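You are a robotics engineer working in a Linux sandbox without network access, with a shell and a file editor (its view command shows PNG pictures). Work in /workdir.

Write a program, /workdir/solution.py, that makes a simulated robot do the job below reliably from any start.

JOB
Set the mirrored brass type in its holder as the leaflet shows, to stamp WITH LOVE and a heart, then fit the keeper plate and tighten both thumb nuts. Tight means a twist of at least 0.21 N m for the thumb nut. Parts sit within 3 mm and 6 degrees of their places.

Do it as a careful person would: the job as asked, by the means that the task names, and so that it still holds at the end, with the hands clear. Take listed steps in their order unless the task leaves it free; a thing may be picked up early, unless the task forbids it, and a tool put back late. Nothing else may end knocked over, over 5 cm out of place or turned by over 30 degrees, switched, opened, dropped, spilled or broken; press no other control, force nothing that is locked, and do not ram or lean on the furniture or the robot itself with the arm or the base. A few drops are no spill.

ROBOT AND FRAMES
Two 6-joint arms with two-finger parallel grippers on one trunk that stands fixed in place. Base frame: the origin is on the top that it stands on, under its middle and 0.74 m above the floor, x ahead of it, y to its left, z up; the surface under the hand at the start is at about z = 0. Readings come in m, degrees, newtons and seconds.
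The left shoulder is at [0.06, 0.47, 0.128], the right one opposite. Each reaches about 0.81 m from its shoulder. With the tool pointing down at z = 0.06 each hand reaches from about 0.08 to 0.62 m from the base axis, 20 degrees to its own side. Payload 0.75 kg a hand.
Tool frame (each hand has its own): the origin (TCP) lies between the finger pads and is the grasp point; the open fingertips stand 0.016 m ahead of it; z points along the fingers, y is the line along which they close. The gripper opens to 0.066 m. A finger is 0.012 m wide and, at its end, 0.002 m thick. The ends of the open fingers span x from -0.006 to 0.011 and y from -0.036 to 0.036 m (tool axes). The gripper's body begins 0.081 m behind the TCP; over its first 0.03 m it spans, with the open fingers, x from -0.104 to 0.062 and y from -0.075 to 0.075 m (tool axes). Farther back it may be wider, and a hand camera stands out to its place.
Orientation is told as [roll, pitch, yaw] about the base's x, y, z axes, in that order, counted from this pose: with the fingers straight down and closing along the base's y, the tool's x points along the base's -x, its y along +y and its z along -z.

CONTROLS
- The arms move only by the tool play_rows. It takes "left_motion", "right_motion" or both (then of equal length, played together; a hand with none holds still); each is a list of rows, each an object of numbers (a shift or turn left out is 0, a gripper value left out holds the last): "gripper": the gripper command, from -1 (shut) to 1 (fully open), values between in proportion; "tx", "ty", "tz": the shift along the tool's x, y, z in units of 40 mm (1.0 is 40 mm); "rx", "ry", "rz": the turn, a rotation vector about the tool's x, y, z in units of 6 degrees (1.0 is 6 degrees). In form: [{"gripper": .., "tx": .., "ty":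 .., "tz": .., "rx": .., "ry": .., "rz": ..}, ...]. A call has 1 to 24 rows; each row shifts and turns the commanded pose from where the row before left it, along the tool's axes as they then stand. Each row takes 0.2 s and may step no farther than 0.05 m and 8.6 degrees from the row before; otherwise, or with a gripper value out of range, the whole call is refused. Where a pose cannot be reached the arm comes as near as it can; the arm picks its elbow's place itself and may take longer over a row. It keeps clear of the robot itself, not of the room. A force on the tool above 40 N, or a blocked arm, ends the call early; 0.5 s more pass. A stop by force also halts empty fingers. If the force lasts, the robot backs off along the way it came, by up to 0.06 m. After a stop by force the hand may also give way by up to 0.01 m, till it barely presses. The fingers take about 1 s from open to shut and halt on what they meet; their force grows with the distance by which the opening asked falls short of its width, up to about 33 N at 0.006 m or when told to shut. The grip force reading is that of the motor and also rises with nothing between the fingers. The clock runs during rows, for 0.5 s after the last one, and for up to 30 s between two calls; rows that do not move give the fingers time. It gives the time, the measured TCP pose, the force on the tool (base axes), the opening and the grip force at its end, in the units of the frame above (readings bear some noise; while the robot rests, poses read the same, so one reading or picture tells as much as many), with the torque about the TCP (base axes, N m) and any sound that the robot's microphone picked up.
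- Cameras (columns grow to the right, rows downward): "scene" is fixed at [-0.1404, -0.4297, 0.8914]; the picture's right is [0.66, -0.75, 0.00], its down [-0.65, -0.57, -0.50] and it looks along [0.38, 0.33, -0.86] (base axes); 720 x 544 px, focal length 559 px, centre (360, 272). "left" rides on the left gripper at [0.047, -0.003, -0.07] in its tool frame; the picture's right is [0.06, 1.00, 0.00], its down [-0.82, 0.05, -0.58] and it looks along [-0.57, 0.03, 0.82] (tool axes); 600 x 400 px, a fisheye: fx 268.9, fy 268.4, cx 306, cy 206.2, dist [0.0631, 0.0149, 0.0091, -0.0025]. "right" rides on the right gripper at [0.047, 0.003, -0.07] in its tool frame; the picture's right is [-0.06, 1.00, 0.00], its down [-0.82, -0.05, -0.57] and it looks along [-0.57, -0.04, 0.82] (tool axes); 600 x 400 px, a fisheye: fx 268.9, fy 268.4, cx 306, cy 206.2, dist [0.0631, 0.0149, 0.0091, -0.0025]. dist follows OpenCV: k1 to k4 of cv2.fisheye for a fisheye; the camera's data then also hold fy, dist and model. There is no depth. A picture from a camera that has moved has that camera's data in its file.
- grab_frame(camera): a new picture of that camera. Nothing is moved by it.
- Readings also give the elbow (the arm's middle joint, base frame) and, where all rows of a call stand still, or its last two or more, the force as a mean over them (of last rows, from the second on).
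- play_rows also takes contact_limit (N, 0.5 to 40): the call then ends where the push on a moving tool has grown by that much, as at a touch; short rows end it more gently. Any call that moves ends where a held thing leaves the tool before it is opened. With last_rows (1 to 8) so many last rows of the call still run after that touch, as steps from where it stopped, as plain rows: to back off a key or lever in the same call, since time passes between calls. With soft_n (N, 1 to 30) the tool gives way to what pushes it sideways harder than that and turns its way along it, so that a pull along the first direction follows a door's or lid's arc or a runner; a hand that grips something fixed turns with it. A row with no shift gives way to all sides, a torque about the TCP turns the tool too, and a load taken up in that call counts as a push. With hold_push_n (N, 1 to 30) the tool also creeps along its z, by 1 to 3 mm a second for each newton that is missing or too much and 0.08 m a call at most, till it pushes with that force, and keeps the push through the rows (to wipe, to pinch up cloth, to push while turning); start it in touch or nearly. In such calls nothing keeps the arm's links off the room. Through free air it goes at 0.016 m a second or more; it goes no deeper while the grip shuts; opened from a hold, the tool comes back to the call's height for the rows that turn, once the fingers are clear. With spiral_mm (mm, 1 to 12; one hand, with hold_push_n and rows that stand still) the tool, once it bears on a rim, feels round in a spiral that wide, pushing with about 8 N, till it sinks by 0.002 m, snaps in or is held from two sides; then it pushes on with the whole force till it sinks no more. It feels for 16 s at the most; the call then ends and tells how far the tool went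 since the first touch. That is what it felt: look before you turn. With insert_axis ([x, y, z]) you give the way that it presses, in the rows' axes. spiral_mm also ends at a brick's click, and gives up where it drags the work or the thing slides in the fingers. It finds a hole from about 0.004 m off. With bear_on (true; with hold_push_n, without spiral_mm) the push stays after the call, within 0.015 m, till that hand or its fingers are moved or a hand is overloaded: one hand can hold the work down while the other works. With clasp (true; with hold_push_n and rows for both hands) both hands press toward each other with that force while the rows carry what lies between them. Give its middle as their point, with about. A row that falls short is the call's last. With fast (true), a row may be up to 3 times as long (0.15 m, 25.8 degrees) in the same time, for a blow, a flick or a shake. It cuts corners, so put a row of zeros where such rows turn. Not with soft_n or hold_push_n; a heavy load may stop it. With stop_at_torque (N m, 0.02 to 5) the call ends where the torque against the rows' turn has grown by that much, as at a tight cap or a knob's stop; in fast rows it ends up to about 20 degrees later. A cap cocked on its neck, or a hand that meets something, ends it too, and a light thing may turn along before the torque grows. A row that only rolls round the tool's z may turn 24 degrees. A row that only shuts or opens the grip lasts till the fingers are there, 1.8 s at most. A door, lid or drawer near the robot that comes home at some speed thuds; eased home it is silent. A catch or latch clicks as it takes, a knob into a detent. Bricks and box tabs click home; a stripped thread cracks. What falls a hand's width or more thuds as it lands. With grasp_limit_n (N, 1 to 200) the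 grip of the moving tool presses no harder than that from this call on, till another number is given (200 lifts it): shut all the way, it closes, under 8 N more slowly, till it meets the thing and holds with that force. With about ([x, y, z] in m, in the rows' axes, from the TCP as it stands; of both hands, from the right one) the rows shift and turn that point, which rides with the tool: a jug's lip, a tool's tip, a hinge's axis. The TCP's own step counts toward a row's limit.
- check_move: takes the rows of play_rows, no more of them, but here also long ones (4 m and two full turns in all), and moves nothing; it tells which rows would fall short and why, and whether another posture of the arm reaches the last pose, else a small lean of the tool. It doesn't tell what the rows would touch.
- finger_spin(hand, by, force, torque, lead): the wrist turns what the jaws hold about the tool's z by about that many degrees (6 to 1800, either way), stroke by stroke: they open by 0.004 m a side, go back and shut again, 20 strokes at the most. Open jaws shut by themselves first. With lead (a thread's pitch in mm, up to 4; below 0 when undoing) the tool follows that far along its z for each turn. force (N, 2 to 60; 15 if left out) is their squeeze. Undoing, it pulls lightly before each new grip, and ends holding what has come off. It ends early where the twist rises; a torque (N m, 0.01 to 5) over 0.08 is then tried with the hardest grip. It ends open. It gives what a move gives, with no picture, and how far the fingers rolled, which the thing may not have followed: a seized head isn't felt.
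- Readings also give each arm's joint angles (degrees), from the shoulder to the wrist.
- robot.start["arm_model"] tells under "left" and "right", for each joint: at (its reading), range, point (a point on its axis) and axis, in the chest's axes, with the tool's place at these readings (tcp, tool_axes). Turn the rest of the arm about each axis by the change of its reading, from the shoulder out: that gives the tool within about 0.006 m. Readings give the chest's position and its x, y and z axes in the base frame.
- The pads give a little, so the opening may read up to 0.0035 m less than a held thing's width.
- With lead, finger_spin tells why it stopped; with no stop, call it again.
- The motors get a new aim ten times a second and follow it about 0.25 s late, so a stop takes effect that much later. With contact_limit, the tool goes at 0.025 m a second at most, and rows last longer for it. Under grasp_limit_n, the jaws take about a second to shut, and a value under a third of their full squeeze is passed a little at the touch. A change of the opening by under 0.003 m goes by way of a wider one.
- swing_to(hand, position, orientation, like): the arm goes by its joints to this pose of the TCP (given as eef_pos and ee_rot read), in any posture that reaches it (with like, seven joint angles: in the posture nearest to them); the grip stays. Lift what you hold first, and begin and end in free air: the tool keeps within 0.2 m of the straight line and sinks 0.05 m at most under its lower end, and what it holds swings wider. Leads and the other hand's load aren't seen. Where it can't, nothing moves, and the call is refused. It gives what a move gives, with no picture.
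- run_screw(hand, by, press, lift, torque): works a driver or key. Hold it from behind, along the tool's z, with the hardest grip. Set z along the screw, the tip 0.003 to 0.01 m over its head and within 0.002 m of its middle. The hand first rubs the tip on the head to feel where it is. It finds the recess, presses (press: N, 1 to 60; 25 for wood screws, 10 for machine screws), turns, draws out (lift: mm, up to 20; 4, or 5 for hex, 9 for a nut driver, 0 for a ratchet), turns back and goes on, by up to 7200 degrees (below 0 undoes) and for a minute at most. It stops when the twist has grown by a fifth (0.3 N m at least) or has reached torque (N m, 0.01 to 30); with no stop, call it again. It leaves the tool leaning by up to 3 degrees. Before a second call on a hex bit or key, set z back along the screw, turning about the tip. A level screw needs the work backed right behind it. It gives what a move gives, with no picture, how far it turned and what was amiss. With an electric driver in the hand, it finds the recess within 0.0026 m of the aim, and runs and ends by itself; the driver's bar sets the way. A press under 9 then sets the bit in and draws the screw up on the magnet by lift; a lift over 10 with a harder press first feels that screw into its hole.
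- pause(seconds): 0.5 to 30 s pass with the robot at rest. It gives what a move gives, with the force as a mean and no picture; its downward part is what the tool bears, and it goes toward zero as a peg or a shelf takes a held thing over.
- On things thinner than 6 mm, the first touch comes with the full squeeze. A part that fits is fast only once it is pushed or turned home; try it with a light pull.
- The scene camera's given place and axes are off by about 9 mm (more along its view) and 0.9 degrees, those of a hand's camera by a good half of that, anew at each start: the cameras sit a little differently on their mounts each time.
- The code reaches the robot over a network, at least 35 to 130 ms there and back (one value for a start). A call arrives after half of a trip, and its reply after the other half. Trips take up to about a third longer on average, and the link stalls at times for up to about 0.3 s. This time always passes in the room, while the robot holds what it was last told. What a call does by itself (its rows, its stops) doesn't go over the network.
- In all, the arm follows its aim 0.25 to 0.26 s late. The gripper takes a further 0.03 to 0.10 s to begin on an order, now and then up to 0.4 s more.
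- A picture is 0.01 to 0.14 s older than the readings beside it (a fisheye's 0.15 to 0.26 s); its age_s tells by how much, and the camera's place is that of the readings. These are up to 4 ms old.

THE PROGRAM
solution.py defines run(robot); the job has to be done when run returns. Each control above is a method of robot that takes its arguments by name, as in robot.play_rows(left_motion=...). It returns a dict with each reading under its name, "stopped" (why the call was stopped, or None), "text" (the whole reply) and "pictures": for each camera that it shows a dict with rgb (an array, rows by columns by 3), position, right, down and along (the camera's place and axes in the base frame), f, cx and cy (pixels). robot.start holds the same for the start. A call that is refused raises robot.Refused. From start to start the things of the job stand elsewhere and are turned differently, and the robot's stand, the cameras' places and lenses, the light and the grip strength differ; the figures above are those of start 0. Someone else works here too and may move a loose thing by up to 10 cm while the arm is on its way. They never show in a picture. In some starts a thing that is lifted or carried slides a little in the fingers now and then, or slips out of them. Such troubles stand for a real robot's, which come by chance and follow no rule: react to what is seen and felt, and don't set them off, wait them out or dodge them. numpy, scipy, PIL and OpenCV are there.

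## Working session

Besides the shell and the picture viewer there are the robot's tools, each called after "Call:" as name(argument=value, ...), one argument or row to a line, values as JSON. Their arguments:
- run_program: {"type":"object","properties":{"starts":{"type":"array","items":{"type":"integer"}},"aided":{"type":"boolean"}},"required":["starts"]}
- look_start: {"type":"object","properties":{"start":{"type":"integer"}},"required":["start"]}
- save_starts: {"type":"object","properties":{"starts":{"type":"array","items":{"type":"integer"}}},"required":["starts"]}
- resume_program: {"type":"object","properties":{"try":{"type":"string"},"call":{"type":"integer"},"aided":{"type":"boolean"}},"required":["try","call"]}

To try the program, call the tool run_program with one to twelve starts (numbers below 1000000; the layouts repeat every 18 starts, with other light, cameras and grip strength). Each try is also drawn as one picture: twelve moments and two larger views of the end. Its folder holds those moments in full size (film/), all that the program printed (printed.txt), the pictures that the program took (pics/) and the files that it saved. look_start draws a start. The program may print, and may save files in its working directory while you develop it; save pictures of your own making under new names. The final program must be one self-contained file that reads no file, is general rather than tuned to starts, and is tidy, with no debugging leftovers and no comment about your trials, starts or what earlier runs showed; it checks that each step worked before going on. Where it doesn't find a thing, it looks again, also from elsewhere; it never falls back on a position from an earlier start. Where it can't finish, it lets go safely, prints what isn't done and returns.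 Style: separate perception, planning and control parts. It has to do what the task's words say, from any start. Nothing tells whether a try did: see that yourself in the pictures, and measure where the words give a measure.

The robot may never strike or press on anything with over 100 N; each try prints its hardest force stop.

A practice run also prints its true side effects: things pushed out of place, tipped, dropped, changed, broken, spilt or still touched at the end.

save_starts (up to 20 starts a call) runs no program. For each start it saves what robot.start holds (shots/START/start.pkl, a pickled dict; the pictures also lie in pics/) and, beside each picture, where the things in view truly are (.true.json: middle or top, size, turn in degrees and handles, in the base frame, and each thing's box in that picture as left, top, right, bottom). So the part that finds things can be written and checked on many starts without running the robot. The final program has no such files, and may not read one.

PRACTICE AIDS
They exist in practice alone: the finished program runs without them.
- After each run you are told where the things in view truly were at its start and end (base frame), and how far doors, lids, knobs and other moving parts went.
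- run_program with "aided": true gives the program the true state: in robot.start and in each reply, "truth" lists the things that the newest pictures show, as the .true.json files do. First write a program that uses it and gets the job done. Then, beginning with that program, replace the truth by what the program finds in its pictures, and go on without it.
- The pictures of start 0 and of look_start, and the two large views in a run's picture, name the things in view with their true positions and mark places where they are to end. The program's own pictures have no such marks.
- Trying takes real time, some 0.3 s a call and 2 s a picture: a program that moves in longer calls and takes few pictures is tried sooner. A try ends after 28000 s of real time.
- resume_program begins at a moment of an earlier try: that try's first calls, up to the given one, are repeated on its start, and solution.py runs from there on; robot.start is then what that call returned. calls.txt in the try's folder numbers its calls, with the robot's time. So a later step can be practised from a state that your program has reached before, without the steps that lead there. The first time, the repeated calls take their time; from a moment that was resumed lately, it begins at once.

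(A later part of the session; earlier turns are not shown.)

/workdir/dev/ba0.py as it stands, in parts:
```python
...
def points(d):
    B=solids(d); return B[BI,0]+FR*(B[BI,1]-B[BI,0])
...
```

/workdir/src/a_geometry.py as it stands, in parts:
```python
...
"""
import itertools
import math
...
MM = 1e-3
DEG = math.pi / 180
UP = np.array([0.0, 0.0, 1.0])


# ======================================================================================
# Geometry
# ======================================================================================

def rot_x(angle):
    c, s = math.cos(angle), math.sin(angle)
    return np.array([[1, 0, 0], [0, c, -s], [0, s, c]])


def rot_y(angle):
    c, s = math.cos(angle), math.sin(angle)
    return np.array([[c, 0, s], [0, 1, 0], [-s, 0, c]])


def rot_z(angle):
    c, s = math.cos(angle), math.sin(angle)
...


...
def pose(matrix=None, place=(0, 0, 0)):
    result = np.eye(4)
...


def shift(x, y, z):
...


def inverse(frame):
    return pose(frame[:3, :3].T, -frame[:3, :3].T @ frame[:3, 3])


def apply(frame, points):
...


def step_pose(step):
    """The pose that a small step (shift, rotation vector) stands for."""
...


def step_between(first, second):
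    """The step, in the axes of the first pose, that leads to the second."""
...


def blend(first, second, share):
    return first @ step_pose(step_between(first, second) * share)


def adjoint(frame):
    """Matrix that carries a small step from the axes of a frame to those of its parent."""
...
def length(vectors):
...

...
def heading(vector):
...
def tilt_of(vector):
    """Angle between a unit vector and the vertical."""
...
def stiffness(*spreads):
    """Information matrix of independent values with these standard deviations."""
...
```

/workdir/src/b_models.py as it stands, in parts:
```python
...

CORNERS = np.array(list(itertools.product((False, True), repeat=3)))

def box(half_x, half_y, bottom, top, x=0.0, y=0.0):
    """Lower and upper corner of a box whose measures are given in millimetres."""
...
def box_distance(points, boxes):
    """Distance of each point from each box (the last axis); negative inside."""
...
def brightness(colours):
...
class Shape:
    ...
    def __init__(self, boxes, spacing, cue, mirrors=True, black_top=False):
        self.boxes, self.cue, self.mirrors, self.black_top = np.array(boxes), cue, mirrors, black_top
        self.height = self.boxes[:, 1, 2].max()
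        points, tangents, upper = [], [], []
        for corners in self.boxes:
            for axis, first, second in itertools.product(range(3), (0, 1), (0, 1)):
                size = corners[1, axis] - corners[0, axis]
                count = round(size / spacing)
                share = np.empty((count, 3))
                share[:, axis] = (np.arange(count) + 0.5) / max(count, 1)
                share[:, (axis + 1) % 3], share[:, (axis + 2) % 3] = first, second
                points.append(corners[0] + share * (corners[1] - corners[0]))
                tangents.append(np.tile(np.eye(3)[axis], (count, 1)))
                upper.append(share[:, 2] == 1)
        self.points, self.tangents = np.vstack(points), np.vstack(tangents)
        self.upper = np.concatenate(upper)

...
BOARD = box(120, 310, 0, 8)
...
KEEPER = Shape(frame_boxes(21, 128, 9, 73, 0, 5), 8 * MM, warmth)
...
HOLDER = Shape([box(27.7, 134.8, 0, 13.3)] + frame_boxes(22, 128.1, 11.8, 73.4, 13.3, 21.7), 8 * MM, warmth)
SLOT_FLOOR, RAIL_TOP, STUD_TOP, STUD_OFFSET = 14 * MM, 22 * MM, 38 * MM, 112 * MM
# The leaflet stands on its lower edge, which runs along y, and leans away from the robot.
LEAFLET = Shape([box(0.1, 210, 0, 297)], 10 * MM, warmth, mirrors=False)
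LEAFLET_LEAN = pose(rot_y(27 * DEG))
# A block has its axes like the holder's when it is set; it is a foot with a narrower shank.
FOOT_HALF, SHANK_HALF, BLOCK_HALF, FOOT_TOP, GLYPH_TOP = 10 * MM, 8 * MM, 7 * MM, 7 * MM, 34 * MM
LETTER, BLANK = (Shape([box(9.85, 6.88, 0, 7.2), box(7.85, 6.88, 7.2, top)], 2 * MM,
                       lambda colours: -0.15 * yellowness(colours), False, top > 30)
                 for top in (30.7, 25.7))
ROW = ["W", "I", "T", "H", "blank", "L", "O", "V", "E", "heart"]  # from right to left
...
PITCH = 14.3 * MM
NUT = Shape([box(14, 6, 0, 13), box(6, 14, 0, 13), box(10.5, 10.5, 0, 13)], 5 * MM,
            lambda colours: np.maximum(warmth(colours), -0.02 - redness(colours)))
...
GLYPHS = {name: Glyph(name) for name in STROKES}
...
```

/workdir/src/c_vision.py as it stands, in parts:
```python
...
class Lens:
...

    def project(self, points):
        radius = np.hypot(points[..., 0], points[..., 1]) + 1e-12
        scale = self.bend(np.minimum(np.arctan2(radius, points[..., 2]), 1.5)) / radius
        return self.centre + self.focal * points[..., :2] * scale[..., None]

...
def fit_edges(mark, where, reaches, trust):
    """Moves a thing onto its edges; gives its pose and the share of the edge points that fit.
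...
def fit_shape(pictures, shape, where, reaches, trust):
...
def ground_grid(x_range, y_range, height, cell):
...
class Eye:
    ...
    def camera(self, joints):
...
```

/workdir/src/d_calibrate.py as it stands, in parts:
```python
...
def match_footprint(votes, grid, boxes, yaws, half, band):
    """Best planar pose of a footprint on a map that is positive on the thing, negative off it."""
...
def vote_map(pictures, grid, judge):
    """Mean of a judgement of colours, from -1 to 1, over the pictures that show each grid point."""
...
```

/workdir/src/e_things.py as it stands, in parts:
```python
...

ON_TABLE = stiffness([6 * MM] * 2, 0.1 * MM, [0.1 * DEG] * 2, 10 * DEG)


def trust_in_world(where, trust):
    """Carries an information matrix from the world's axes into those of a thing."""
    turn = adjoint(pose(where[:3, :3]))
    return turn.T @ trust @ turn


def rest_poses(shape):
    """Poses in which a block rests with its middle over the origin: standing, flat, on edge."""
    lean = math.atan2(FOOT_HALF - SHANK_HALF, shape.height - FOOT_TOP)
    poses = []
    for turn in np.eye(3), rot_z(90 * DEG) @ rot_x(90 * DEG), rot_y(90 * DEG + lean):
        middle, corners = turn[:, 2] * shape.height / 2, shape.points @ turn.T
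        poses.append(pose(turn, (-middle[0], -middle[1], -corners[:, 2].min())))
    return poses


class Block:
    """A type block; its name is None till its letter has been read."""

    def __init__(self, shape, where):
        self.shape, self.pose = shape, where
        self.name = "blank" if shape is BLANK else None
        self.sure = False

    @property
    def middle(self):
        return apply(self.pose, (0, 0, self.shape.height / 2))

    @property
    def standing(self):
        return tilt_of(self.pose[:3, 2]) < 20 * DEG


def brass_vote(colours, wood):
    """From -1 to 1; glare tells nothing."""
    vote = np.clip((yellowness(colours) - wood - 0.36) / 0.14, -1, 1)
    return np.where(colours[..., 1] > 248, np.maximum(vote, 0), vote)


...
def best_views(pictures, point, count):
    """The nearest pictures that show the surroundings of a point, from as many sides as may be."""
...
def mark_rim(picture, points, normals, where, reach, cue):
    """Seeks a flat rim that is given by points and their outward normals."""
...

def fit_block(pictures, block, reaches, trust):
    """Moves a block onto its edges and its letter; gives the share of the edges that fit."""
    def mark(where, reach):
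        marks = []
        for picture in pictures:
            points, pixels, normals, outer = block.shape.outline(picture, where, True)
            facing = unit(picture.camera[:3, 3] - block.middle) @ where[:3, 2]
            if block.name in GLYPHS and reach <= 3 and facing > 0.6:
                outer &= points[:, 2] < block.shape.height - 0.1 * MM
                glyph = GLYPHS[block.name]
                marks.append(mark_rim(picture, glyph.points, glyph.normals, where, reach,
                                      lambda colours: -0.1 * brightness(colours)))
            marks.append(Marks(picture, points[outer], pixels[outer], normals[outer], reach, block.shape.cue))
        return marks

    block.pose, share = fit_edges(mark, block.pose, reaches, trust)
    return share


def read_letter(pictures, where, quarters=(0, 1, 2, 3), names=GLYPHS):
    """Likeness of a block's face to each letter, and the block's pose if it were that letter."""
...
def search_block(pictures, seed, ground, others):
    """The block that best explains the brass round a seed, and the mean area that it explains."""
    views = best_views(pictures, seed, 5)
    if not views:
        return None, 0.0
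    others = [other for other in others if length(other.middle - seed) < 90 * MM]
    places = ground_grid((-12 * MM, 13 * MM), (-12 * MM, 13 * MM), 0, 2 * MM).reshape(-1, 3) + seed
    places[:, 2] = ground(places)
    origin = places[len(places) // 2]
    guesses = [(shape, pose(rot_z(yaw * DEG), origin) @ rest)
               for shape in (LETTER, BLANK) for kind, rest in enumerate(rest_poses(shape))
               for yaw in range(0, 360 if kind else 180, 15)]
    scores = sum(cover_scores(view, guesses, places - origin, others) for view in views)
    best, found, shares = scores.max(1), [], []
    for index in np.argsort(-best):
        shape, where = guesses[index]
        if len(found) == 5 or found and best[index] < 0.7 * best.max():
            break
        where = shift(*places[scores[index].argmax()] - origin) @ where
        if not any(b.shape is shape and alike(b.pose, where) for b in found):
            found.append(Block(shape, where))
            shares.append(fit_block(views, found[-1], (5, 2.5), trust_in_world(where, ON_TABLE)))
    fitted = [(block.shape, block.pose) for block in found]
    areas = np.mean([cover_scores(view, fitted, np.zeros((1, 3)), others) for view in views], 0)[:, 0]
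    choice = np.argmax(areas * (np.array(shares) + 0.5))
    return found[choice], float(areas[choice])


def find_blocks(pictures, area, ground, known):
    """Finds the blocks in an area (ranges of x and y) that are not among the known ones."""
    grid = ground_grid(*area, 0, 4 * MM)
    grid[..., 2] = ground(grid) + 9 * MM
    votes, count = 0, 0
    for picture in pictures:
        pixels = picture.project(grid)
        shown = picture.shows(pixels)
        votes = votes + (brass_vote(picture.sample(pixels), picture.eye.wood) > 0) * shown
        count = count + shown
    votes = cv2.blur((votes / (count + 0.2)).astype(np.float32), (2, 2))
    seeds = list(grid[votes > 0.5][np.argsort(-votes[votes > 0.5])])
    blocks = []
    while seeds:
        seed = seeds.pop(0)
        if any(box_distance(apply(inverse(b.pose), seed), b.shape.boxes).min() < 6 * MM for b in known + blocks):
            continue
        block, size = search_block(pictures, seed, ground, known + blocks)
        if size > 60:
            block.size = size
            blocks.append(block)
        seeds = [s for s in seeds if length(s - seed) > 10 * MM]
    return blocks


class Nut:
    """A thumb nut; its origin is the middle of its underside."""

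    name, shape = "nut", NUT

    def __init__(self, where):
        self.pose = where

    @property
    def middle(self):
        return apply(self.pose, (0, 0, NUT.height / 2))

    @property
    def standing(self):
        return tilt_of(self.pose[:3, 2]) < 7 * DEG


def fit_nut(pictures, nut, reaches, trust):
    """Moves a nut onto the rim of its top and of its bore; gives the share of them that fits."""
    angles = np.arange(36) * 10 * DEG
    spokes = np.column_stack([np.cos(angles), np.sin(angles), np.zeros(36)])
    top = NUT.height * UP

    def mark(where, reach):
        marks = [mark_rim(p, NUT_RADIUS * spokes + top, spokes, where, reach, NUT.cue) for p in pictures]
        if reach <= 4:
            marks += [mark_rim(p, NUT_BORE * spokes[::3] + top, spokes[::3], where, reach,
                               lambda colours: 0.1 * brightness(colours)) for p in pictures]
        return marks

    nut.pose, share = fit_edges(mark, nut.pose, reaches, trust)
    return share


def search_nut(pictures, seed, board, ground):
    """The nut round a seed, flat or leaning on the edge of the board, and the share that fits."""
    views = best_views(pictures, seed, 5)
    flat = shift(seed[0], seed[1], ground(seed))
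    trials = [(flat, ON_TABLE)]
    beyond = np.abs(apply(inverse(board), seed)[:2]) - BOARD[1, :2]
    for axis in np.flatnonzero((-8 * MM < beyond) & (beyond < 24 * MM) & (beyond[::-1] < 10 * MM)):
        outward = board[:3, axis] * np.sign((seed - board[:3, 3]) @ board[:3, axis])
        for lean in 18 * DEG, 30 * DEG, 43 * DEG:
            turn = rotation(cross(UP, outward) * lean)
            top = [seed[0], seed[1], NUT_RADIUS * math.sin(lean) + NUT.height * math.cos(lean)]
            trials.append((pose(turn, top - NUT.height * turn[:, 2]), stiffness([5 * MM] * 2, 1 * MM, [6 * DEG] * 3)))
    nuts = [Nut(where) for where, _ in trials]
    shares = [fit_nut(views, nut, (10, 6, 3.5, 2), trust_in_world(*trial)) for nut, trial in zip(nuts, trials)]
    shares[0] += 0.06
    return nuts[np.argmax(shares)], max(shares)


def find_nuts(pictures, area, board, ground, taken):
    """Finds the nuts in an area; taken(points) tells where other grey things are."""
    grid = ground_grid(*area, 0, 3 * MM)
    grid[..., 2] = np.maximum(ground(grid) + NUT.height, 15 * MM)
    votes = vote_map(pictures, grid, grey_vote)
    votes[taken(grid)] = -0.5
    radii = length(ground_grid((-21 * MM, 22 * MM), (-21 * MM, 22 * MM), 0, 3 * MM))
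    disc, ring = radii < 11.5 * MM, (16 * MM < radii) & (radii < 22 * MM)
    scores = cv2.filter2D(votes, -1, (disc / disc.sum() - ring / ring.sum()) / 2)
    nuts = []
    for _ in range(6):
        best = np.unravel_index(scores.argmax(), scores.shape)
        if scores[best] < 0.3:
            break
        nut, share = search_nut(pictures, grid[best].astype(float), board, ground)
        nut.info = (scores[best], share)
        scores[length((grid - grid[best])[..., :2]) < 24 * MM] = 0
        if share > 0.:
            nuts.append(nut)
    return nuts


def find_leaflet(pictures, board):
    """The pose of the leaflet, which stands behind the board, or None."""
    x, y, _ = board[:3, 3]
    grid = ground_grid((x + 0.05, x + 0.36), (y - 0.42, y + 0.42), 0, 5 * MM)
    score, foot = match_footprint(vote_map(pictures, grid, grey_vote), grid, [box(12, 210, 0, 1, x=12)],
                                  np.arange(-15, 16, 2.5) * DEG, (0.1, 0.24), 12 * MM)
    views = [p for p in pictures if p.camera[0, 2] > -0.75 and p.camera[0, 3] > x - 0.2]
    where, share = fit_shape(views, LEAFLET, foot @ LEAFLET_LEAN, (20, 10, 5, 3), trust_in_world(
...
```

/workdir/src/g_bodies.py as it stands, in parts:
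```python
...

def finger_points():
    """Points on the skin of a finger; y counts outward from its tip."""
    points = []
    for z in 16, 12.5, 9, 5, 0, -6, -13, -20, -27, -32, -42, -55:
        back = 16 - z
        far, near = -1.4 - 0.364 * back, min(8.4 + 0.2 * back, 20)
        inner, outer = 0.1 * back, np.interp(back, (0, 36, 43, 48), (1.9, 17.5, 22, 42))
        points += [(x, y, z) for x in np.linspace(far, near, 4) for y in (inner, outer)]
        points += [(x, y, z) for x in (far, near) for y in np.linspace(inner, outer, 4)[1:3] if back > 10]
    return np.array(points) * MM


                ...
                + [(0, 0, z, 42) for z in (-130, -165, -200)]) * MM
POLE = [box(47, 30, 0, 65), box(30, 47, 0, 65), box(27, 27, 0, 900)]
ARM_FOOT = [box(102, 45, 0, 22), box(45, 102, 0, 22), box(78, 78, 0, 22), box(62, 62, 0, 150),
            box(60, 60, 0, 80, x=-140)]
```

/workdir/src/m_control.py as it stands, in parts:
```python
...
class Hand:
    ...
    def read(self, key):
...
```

```bash
cd /workdir
python3 - <<'E'
s=open('src/e_things.py').read()
a=s.index('ON_TABLE ='); b=s.index('def brass_vote')
s=s[:a]+'''ON_TABLE = stiffness([6 * MM] * 2, 0.1 * MM, [0.1 * DEG] * 2, 10 * DEG)
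LOOSELY = stiffness([5 * MM] * 2, 1.5 * MM, [6 * DEG] * 3)


class Thing:
    """A movable thing. A block's name is None till its letter has been read."""

    def __init__(self, shape, where, name=None):
        self.shape, self.pose, self.name = shape, where, name
        self.views = []  # pictures that show it where it now is
        self.sure = False  # whether it has been told from close by

    @property
    def middle(self):
        return apply(self.pose, (0, 0, self.shape.height / 2))

    @property
    def standing(self):
        return tilt_of(self.pose[:3, 2]) < (7 if self.shape is NUT else 20) * DEG


def trust_about(where, trust, frame=None):
    """Carries an information matrix from a frame (by default the world's axes) to a thing."""
    change = adjoint(pose(where[:3, :3]) if frame is None else inverse(frame) @ where)
    return change.T @ trust @ change


def rest_poses(shape):
    """Poses in which a block rests with its middle over the origin.

    It may stand, stand on its head, lie flat or lie on its edge.
    """
    lean = math.atan2(FOOT_HALF - SHANK_HALF, shape.height - FOOT_TOP)
    poses = []
    for turn in np.eye(3), rot_x(180 * DEG), rot_z(90 * DEG) @ rot_x(90 * DEG), rot_y(90 * DEG + lean):
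        middle, corners = turn[:, 2] * shape.height / 2, shape.corners() @ turn.T
        poses.append(pose(turn, (-middle[0], -middle[1], -corners[..., 2].min())))
    return poses


'''+s[b:]
s=s.replace("trust_in_world(where, ON_TABLE)","trust_about(where, ON_TABLE)").replace("Block(shape, where)","Thing(shape, where)")
s=s.replace("range(0, 360 if kind else 180, 15)]","range(0, 360 if kind > 1 else 180, 15)]")
s=s.replace('''    choice = np.argmax(areas * (np.array(shares) + 0.5))
''','''    choice = np.argmax(areas * (np.array(shares) + 0.5) * [1 - 0.15 * (b.pose[2, 2] < -0.9) for b in found])
    found[choice].views = views
''')
s=s.replace('''            block.size = size
''','')
a=s.index('class Nut:'); b=s.index('def fit_nut')
s=s[:a]+s[b:]
s=s.replace("stiffness([5 * MM] * 2, 1 * MM, [6 * DEG] * 3)))","LOOSELY))").replace("Nut(where) for where, _ in trials]",'Thing(NUT, where, "nut") for where, _ in trials]').replace("trust_in_world(*trial)","trust_about(*trial)")
s=s.replace('''    shares[0] += 0.06
''','''    shares[0] += 0.06
    nuts[np.argmax(shares)].views = views
''')
a=s.index('def find_nuts')
s=s[:a]+'''def find_nuts(pictures, area, board, ground, taken):
    """What looks like a nut in an area, the likeliest first; taken(points) rules places out."""
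    grid = ground_grid(*area, 0, 3 * MM)
    grid[..., 2] = np.maximum(ground(grid) + NUT.height, 15 * MM)
    radii = length(ground_grid((-21 * MM, 22 * MM), (-21 * MM, 22 * MM), 0, 3 * MM))
    disc, ring = radii < 11.5 * MM, (16 * MM < radii) & (radii < 22 * MM)
    scores = cv2.filter2D(vote_map(pictures, grid, grey_vote), -1, (disc / disc.sum() - ring / ring.sum()) / 2)
    scores[taken(grid)] = 0
    found = []
    while len(found) < 5 and scores.max() > 0.33:
        best = np.unravel_index(scores.argmax(), scores.shape)
        nut, share = search_nut(pictures, grid[best].astype(float), board, ground)
        found.append((scores[best] + share, nut))
        scores[length((grid - grid[best])[..., :2]) < 24 * MM] = 0
    return [nut for merit, nut in sorted(found, key=lambda pair: -pair[0]) if merit > 0.7]


def find_leaflet(pictures, board):
    """The pose of the leaflet, which stands behind the board, or None."""
    x, y, _ = board[:3, 3]
    grid = ground_grid((x + 0.05, x + 0.36), (y - 0.42, y + 0.42), 0, 5 * MM)
    _, foot = match_footprint(vote_map(pictures, grid, grey_vote), grid, [box(12, 210, 0, 1, x=12)],
                              np.arange(-15, 16, 2.5) * DEG, (0.1, 0.24), 12 * MM)
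    views = [p for p in pictures if p.camera[0, 2] > -0.75 and p.camera[0, 3] > x - 0.2]
    where = foot @ LEAFLET_LEAN
    trust = trust_about(where, stiffness([15 * MM] * 2, 0.5 * MM, 0.2 * DEG, [3 * DEG] * 2))
    where, share = fit_shape(views, LEAFLET, where, (20, 10, 5, 3), trust)
    return where if share > 0.3 else None
'''
open('src/e_things.py','w').write(s)

s=open('src/c_vision.py').read()
s=s.replace('''    def project(self, points):
        return self.lens.project((points - self.camera''','''    def without(self, things):
        """A copy of the picture in which these things are covered."""
        picture = copy.copy(self)
        picture.clear = self.clear.copy()
        for thing in things:
            for corners in self.project(apply(thing.pose, thing.shape.corners(0.8 * MM))):
                cv2.fillConvexPoly(picture.clear, cv2.convexHull(np.round(corners).astype(np.int32)), 0)
        return picture

    def project(self, points):
        return self.lens.project((points - self.camera''')
open('src/c_vision.py','w').write(s)
s=open('src/a_geometry.py').read()
s=s.replace("import itertools","import copy\nimport itertools")
s=s.replace('''def inverse(frame):''','''def raised(frame, height):
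    return shift(0, 0, height) @ frame


def inverse(frame):''')
s=s.replace('''def blend(first, second, share):
    return first @ step_pose(step_between(first, second) * share)


''','')
s=s.replace('''UP = np.array([0.0, 0.0, 1.0])
''','''UP = np.array([0.0, 0.0, 1.0])


class Setback(Exception):
    """A step did not work as planned."""
''')
open('src/a_geometry.py','w').write(s)
s=open('src/b_models.py').read()
s=s.replace('''SLOT_FLOOR, RAIL_TOP''','''RESTS = [box(33, 6, 8, 20, x=20, y=s * 88) for s in (-1, 1)]
STUDS = [box(3, 3, 22, 38, y=s * 112) for s in (-1, 1)]
SLOT_HALF = 73 * MM
SLOT_FLOOR, RAIL_TOP''')
open('src/b_models.py','w').write(s)
E
cat > src/f_world.py <<'E'


# ======================================================================================
# Perception: what is where
# ======================================================================================

TABLE = ((-0.06, 0.62), (-0.56, 0.56))
HOLDER_TRUST = stiffness([3 * MM] * 2, 0.4 * MM, [0.15 * DEG] * 2, 1.5 * DEG)
IN_FINGERS = stiffness(3 * MM, 0.5 * MM, 2 * MM, 3 * DEG, 7 * DEG, 2 * DEG)
PAD = shift(3.5 * MM, 0, 13 * MM)  # where the fingers hold a thing, in the tool frame


def slot_pose(index):
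    """The place of a block of the row, in the holder's frame."""
    return shift(0, (index - (len(ROW) - 1) / 2) * PITCH, SLOT_FLOOR)


class World:
    """The things on the table, as far as they have been seen."""

    def __init__(self, poses, leaflet, feet):
        self.board, self.leaflet = poses["board"], leaflet
        self.holder = Thing(HOLDER, poses["holder"], "holder")
        self.keeper = Thing(KEEPER, poses["keeper"], "keeper")
        self.loose = []  # blocks and nuts that lie about
        self.row = []  # the blocks in the slot, from right to left
        self.fitted = []  # the keeper and the nuts, once they are on the holder
        self.fixtures = [(self.board, [BOARD] + RESTS), (leaflet, [box(20, 215, -10, 310, x=17)]),
                         (np.eye(4), POST_FOOT), (POST_LEAN, POST)]
        self.fixtures += [(shift(foot[0], foot[1], 0), ARM_FOOT) for foot in feet]

    @property
    def blocks(self):
        return [thing for thing in self.loose if thing.shape is not NUT]

    @property
    def nuts(self):
        return [thing for thing in self.loose if thing.shape is NUT]

    def solids(self, without=()):
        """Poses and boxes of everything that may be in the way."""
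        things = dict.fromkeys([self.holder, self.keeper] + self.loose + self.row + self.fitted)
        return (self.fixtures + [(self.holder.pose, STUDS)]
                + [(t.pose, t.shape.solid) for t in things if t not in without])

    def ground(self, points):
        """Height of the board or the table under points."""
        on_board = (np.abs(apply(inverse(self.board), points)[..., :2]) < BOARD[1, :2]).all(-1)
        return np.where(on_board, BOARD[1, 2], 0.0)

    def taken(self, points):
        """Which points lie in grey things or behind the leaflet."""
        local = apply(inverse(self.leaflet), points)
        result = (local[..., 0] > -8 * MM) & (np.abs(local[..., 1]) < 0.225)
        for where, boxes in self.fixtures[2:] + [(t.pose, t.shape.solid) for t in [self.holder, self.keeper] + self.nuts]:
            result |= box_distance(apply(inverse(where), points), np.array(boxes)).min(-1) < 11 * MM
        return result

    def take_stock(self, pictures, area=TABLE):
        """Forgets what the pictures no longer show in an area and adds what is new there."""
        for thing in list(self.loose):
            views = best_views(pictures, thing.middle, 3)
            if views and all(low < v < high for v, (low, high) in zip(thing.middle, area)):
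                if not self.refit(thing, views, (5, 2.5), 3 * MM):
                    self.loose.remove(thing)
        for block in find_blocks(pictures, area, self.ground, self.blocks + self.row):
            if not self.taken(block.middle[None])[0] or block.middle[0] < self.leaflet[0, 3] + 0.01:
                self.name_block(block, best_views(pictures, block.middle + 15 * MM * UP, 3))
                self.loose.append(block)
        wanted = 2 - sum(thing.shape is NUT for thing in self.loose + self.fitted)
        if wanted > 0:
            self.loose += find_nuts(pictures, area, self.board, self.ground, self.taken)[:wanted]

    def refit(self, thing, pictures, reaches, within):
        """Fits a loose thing anew; false if it is not seen within this distance of its place."""
        near = [t for t in self.loose if t is not thing and length(t.middle - thing.middle) < 60 * MM]
        views = [p.without([t for t in near if length(t.middle - p.camera[:3, 3])
                            < length(thing.middle - p.camera[:3, 3])]) for p in pictures]
        trial = copy.copy(thing)
        if thing.shape is NUT:
            share = fit_nut(views, trial, reaches, trust_about(thing.pose, ON_TABLE if thing.standing else LOOSELY))
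        else:
            share = fit_block(views, trial, reaches, trust_about(thing.pose, ON_TABLE))
        if share < 0.4 or length(trial.middle - thing.middle) > within:
            return False
        thing.pose = trial.pose
        return True

    def name_block(self, block, pictures):
        """Reads the letter of a standing block; gives by how much it beats the next likeliest."""
        if not block.standing or not pictures:
            return 0.0
        if block.shape is BLANK:
            block.name = "blank"
            return 1.0
        readings = read_letter(pictures, block.pose)
        first, second = sorted(readings, key=lambda name: -readings[name][0])[:2]
        block.name = first if readings[first][0] > 0.6 else None
        block.pose = readings[first][1] if block.name else block.pose
        return (readings[first][0] - readings[second][0]) / (1.02 - readings[second][0]) if block.name else 0.0

    def examine(self, thing, picture):
        """Measures a loose thing from close by; false if it is not there."""
        if thing.shape is NUT:
            found, share = search_nut([picture], thing.middle + 6 * MM * UP, self.board, self.ground)
            if share < 0.5:
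                return False
            thing.pose, thing.sure = found.pose, True
            return True
        name, thing.name = thing.name, None
        there = thing.standing and self.refit(thing, [picture], (9, 4, 2.5), 5 * MM)
        if not there or thing.shape is BLANK:
            others = [block for block in self.blocks + self.row if block is not thing]
            found, area = search_block([picture], thing.middle, self.ground, others)
            if area < 100:
                return False
            if length(found.middle - thing.middle) < 9 * MM and thing.views:
                found, _ = search_block([picture] + thing.views, thing.middle, self.ground, others)
            thing.shape, thing.pose, thing.views = found.shape, found.pose, found.views
        thing.views = thing.views + [picture]
        lead = self.name_block(thing, [picture])
        thing.sure = lead > 0.5 or (thing.sure and thing.name == name)
        self.refit(thing, [picture], (3, 2), 5 * MM)
        return True

    def move_holder(self, where):
        change = where @ inverse(self.holder.pose)
        for thing in [self.holder] + self.row + self.fitted:
            thing.pose = change @ thing.pose

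    def examine_holder(self, picture, held=()):
        """Measures the holder from close by; false if it is not there."""
        view = picture.without(self.row + self.fitted + self.loose + list(held))
        for reaches in (6, 3, 2), (24, 12, 6, 3, 2):
            where, share = fit_shape([view], HOLDER, self.holder.pose, reaches, HOLDER_TRUST)
            if share > 0.5:
                self.move_holder(where)
                return True
        return False

    def examine_row(self, picture, blocks):
        """Measures blocks in the slot by their letters; gives those that were not seen there."""
        unseen = []
        for block in blocks:
            if block.shape is LETTER:
                upright = self.holder.pose @ self.seat(block)
                likeness, where = read_letter([picture], upright, (0,), [block.name])[block.name]
                trial = Thing(LETTER, where, block.name)
                if likeness < 0.7 or fit_glyph([picture], trial) < 0.5:
                    unseen.append(block)
                else:
                    block.pose = trial.pose
        return unseen

    def seat(self, block):
        """The pose, in the holder's frame, of a block that stands on the floor of the slot."""
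        local = inverse(self.holder.pose) @ block.pose
        return pose(rot_z(heading(local[:3, 0])), (local[0, 3], local[1, 3], SLOT_FLOOR))


def examine_held(thing, picture):
    """Measures how a thing sits in the fingers; false if it is not seen there."""
    tool = picture.camera @ inverse(picture.eye.mount)
    trust = trust_about(thing.pose, IN_FINGERS, tool @ PAD)
    for reaches in (7, 3, 2), (20, 12, 6, 3, 2):
        trial = copy.copy(thing)
        if thing.shape is KEEPER:
            trial.pose, share = fit_shape([picture], KEEPER, thing.pose, reaches, trust)
        else:
            share = (fit_nut if thing.shape is NUT else fit_block)([picture], trial, reaches, trust)
        if share > 0.5:
            thing.pose = trial.pose
            return True
    return False
E
python3 - <<'E'
s=open('/workdir/src/e_things.py').read()
s=s.replace('''                glyph = GLYPHS[block.name]
                marks.append(mark_rim(picture, glyph.points, glyph.normals, where, reach,
                                      lambda colours: -0.1 * brightness(colours)))
''','''                marks.append(mark_glyph(picture, block.name, where, reach))
''')
s=s.replace('''def fit_block(''','''def mark_glyph(picture, name, where, reach):
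    return mark_rim(picture, GLYPHS[name].points, GLYPHS[name].normals, where, reach,
                    lambda colours: -0.1 * brightness(colours))


def fit_glyph(pictures, block):
    """Moves a standing block onto its letter alone; gives the share of the rim that fits."""
    block.pose, share = fit_edges(lambda where, reach: [mark_glyph(p, block.name, where, reach) for p in pictures],
                                  block.pose, (2.5, 2), trust_about(block.pose, ON_TABLE))
    return share


def fit_block(''')
open('/workdir/src/e_things.py','w').write(s)
s=open('/workdir/src/b_models.py').read()
s=s.replace('''        self.height = self.boxes[:, 1, 2].max()
''','''        self.height = self.boxes[:, 1, 2].max()
        self.solid = self.boxes.copy()
        self.solid[-1, 1, 2] = GLYPH_TOP if black_top else self.solid[-1, 1, 2]
''')
s=s.replace('''FOOT_HALF, SHANK_HALF, BLOCK_HALF, FOOT_TOP, GLYPH_TOP = 10 * MM, 8 * MM, 7 * MM, 7 * MM, 34 * MM
''','''FOOT_HALF, SHANK_HALF, BLOCK_HALF, FOOT_TOP = 10 * MM, 8 * MM, 7 * MM, 7 * MM
''')
s=s.replace('''CORNERS = ''','''GLYPH_TOP = 34 * MM  # height of a letter's face over the underside of its block
CORNERS = ''')
g=open('/workdir/src/g_bodies.py').read()
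g=g[g.index('def finger_points'):]
g=g.replace("POLE = [box(47, 30, 0, 65), box(30, 47, 0, 65), box(27, 27, 0, 900)]","POST_FOOT = [box(50, 28, 0, 50), box(28, 50, 0, 50), box(38, 38, 0, 100)]\nPOST, POST_LEAN = [box(26, 26, 0, 700)], pose(rot_y(-16 * DEG), (0, 0, 0.08))")
s=s.rstrip()+'\n\n\n'+g
open('/workdir/src/b_models.py','w').write(s)
import os; os.remove('/workdir/src/g_bodies.py')
E
```

```text
(no output)
```

```bash
cd /workdir; ls -la src dev; wc -l src/*
```

```text
dev:
total 620
drwxr-xr-x 2 agent agent   4096 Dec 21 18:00 .
drwxr-xr-x 9 agent agent   4096 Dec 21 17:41 ..
-rw-r--r-- 1 agent agent   4402 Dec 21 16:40 ba0.py
-rw-r--r-- 1 agent agent   1632 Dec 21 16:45 ba1.py
-rw-r--r-- 1 agent agent   1009 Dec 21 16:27 base0.py
-rw-r--r-- 1 agent agent   3929 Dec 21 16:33 base1.py
-rwxr-xr-x 1 agent agent    278 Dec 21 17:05 build.sh
-rw-r--r-- 1 agent agent   3818 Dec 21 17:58 env.py
-rw-r--r-- 1 agent agent   1666 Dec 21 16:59 fing.pkl
-rw-r--r-- 1 agent agent   1000 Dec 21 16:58 fing0.py
-rw-r--r-- 1 agent agent   2815 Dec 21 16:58 fing1.py
-rw-r--r-- 1 agent agent   3414 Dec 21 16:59 fit0.py
-rw-r--r-- 1 agent agent   1708 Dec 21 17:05 hooks.py
-rw-r--r-- 1 agent agent   2776 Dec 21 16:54 kin1.py
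-rw-r--r-- 1 agent agent   3481 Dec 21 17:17 m_collect.py
-rw-r--r-- 1 agent agent   2251 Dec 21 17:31 m_servo.py
-rw-r--r-- 1 agent agent    993 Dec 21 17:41 m_servo2.py
-rw-r--r-- 1 agent agent    603 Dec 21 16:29 mont.py
-rw-r--r-- 1 agent agent 463494 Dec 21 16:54 poses.pkl
-rw-r--r-- 1 agent agent    768 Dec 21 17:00 t1.py
-rw-r--r-- 1 agent agent    646 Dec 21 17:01 t2.py
-rw-r--r-- 1 agent agent    591 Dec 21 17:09 t3.py
-rw-r--r-- 1 agent agent   1727 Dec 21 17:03 t4.py
-rw-r--r-- 1 agent agent    506 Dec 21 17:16 t5.py
-rw-r--r-- 1 agent agent   1100 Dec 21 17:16 t6.py
-rw-r--r-- 1 agent agent    543 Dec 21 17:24 t7.py
-rw-r--r-- 1 agent agent   1027 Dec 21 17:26 t8.py
-rw-r--r-- 1 agent agent    547 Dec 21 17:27 v1.py
-rw-r--r-- 1 agent agent    874 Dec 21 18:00 v10.py
-rw-r--r-- 1 agent agent    640 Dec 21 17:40 v2.py
-rw-r--r-- 1 agent agent    484 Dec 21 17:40 v2b.py
-rw-r--r-- 1 agent agent    998 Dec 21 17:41 v2c.py
-rw-r--r-- 1 agent agent    680 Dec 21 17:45 v2d.py
-rw-r--r-- 1 agent agent    727 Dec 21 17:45 v3.py
-rw-r--r-- 1 agent agent   1099 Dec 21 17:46 v4.py
-rw-r--r-- 1 agent agent   1298 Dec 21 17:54 v5.py
-rw-r--r-- 1 agent agent   1442 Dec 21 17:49 v6.py
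-rw-r--r-- 1 agent agent   2055 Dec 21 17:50 v7.py
-rw-r--r-- 1 agent agent    793 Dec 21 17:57 v8.py
-rw-r--r-- 1 agent agent   1217 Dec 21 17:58 v9.py
-rw-r--r-- 1 agent agent   1526 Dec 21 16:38 vis0.py

src:
total 88
drwxr-xr-x 2 agent agent  4096 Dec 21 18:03 .
drwxr-xr-x 9 agent agent  4096 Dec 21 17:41 ..
-rw-r--r-- 1 agent agent  6162 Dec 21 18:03 a_geometry.py
-rw-r--r-- 1 agent agent 10997 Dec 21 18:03 b_models.py
-rw-r--r-- 1 agent agent 11423 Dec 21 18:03 c_vision.py
-rw-r--r-- 1 agent agent  7369 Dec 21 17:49 d_calibrate.py
-rw-r--r-- 1 agent agent 15970 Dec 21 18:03 e_things.py
-rw-r--r-- 1 agent agent  8730 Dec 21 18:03 f_world.py
-rw-r--r-- 1 agent agent  5801 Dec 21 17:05 m_control.py
-rw-r--r-- 1 agent agent  1192 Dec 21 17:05 p_job.py
  180 src/a_geometry.py
  216 src/b_models.py
  238 src/c_vision.py
  147 src/d_calibrate.py
  312 src/e_things.py
  174 src/f_world.py
  134 src/m_control.py
   31 src/p_job.py
 1432 total
```

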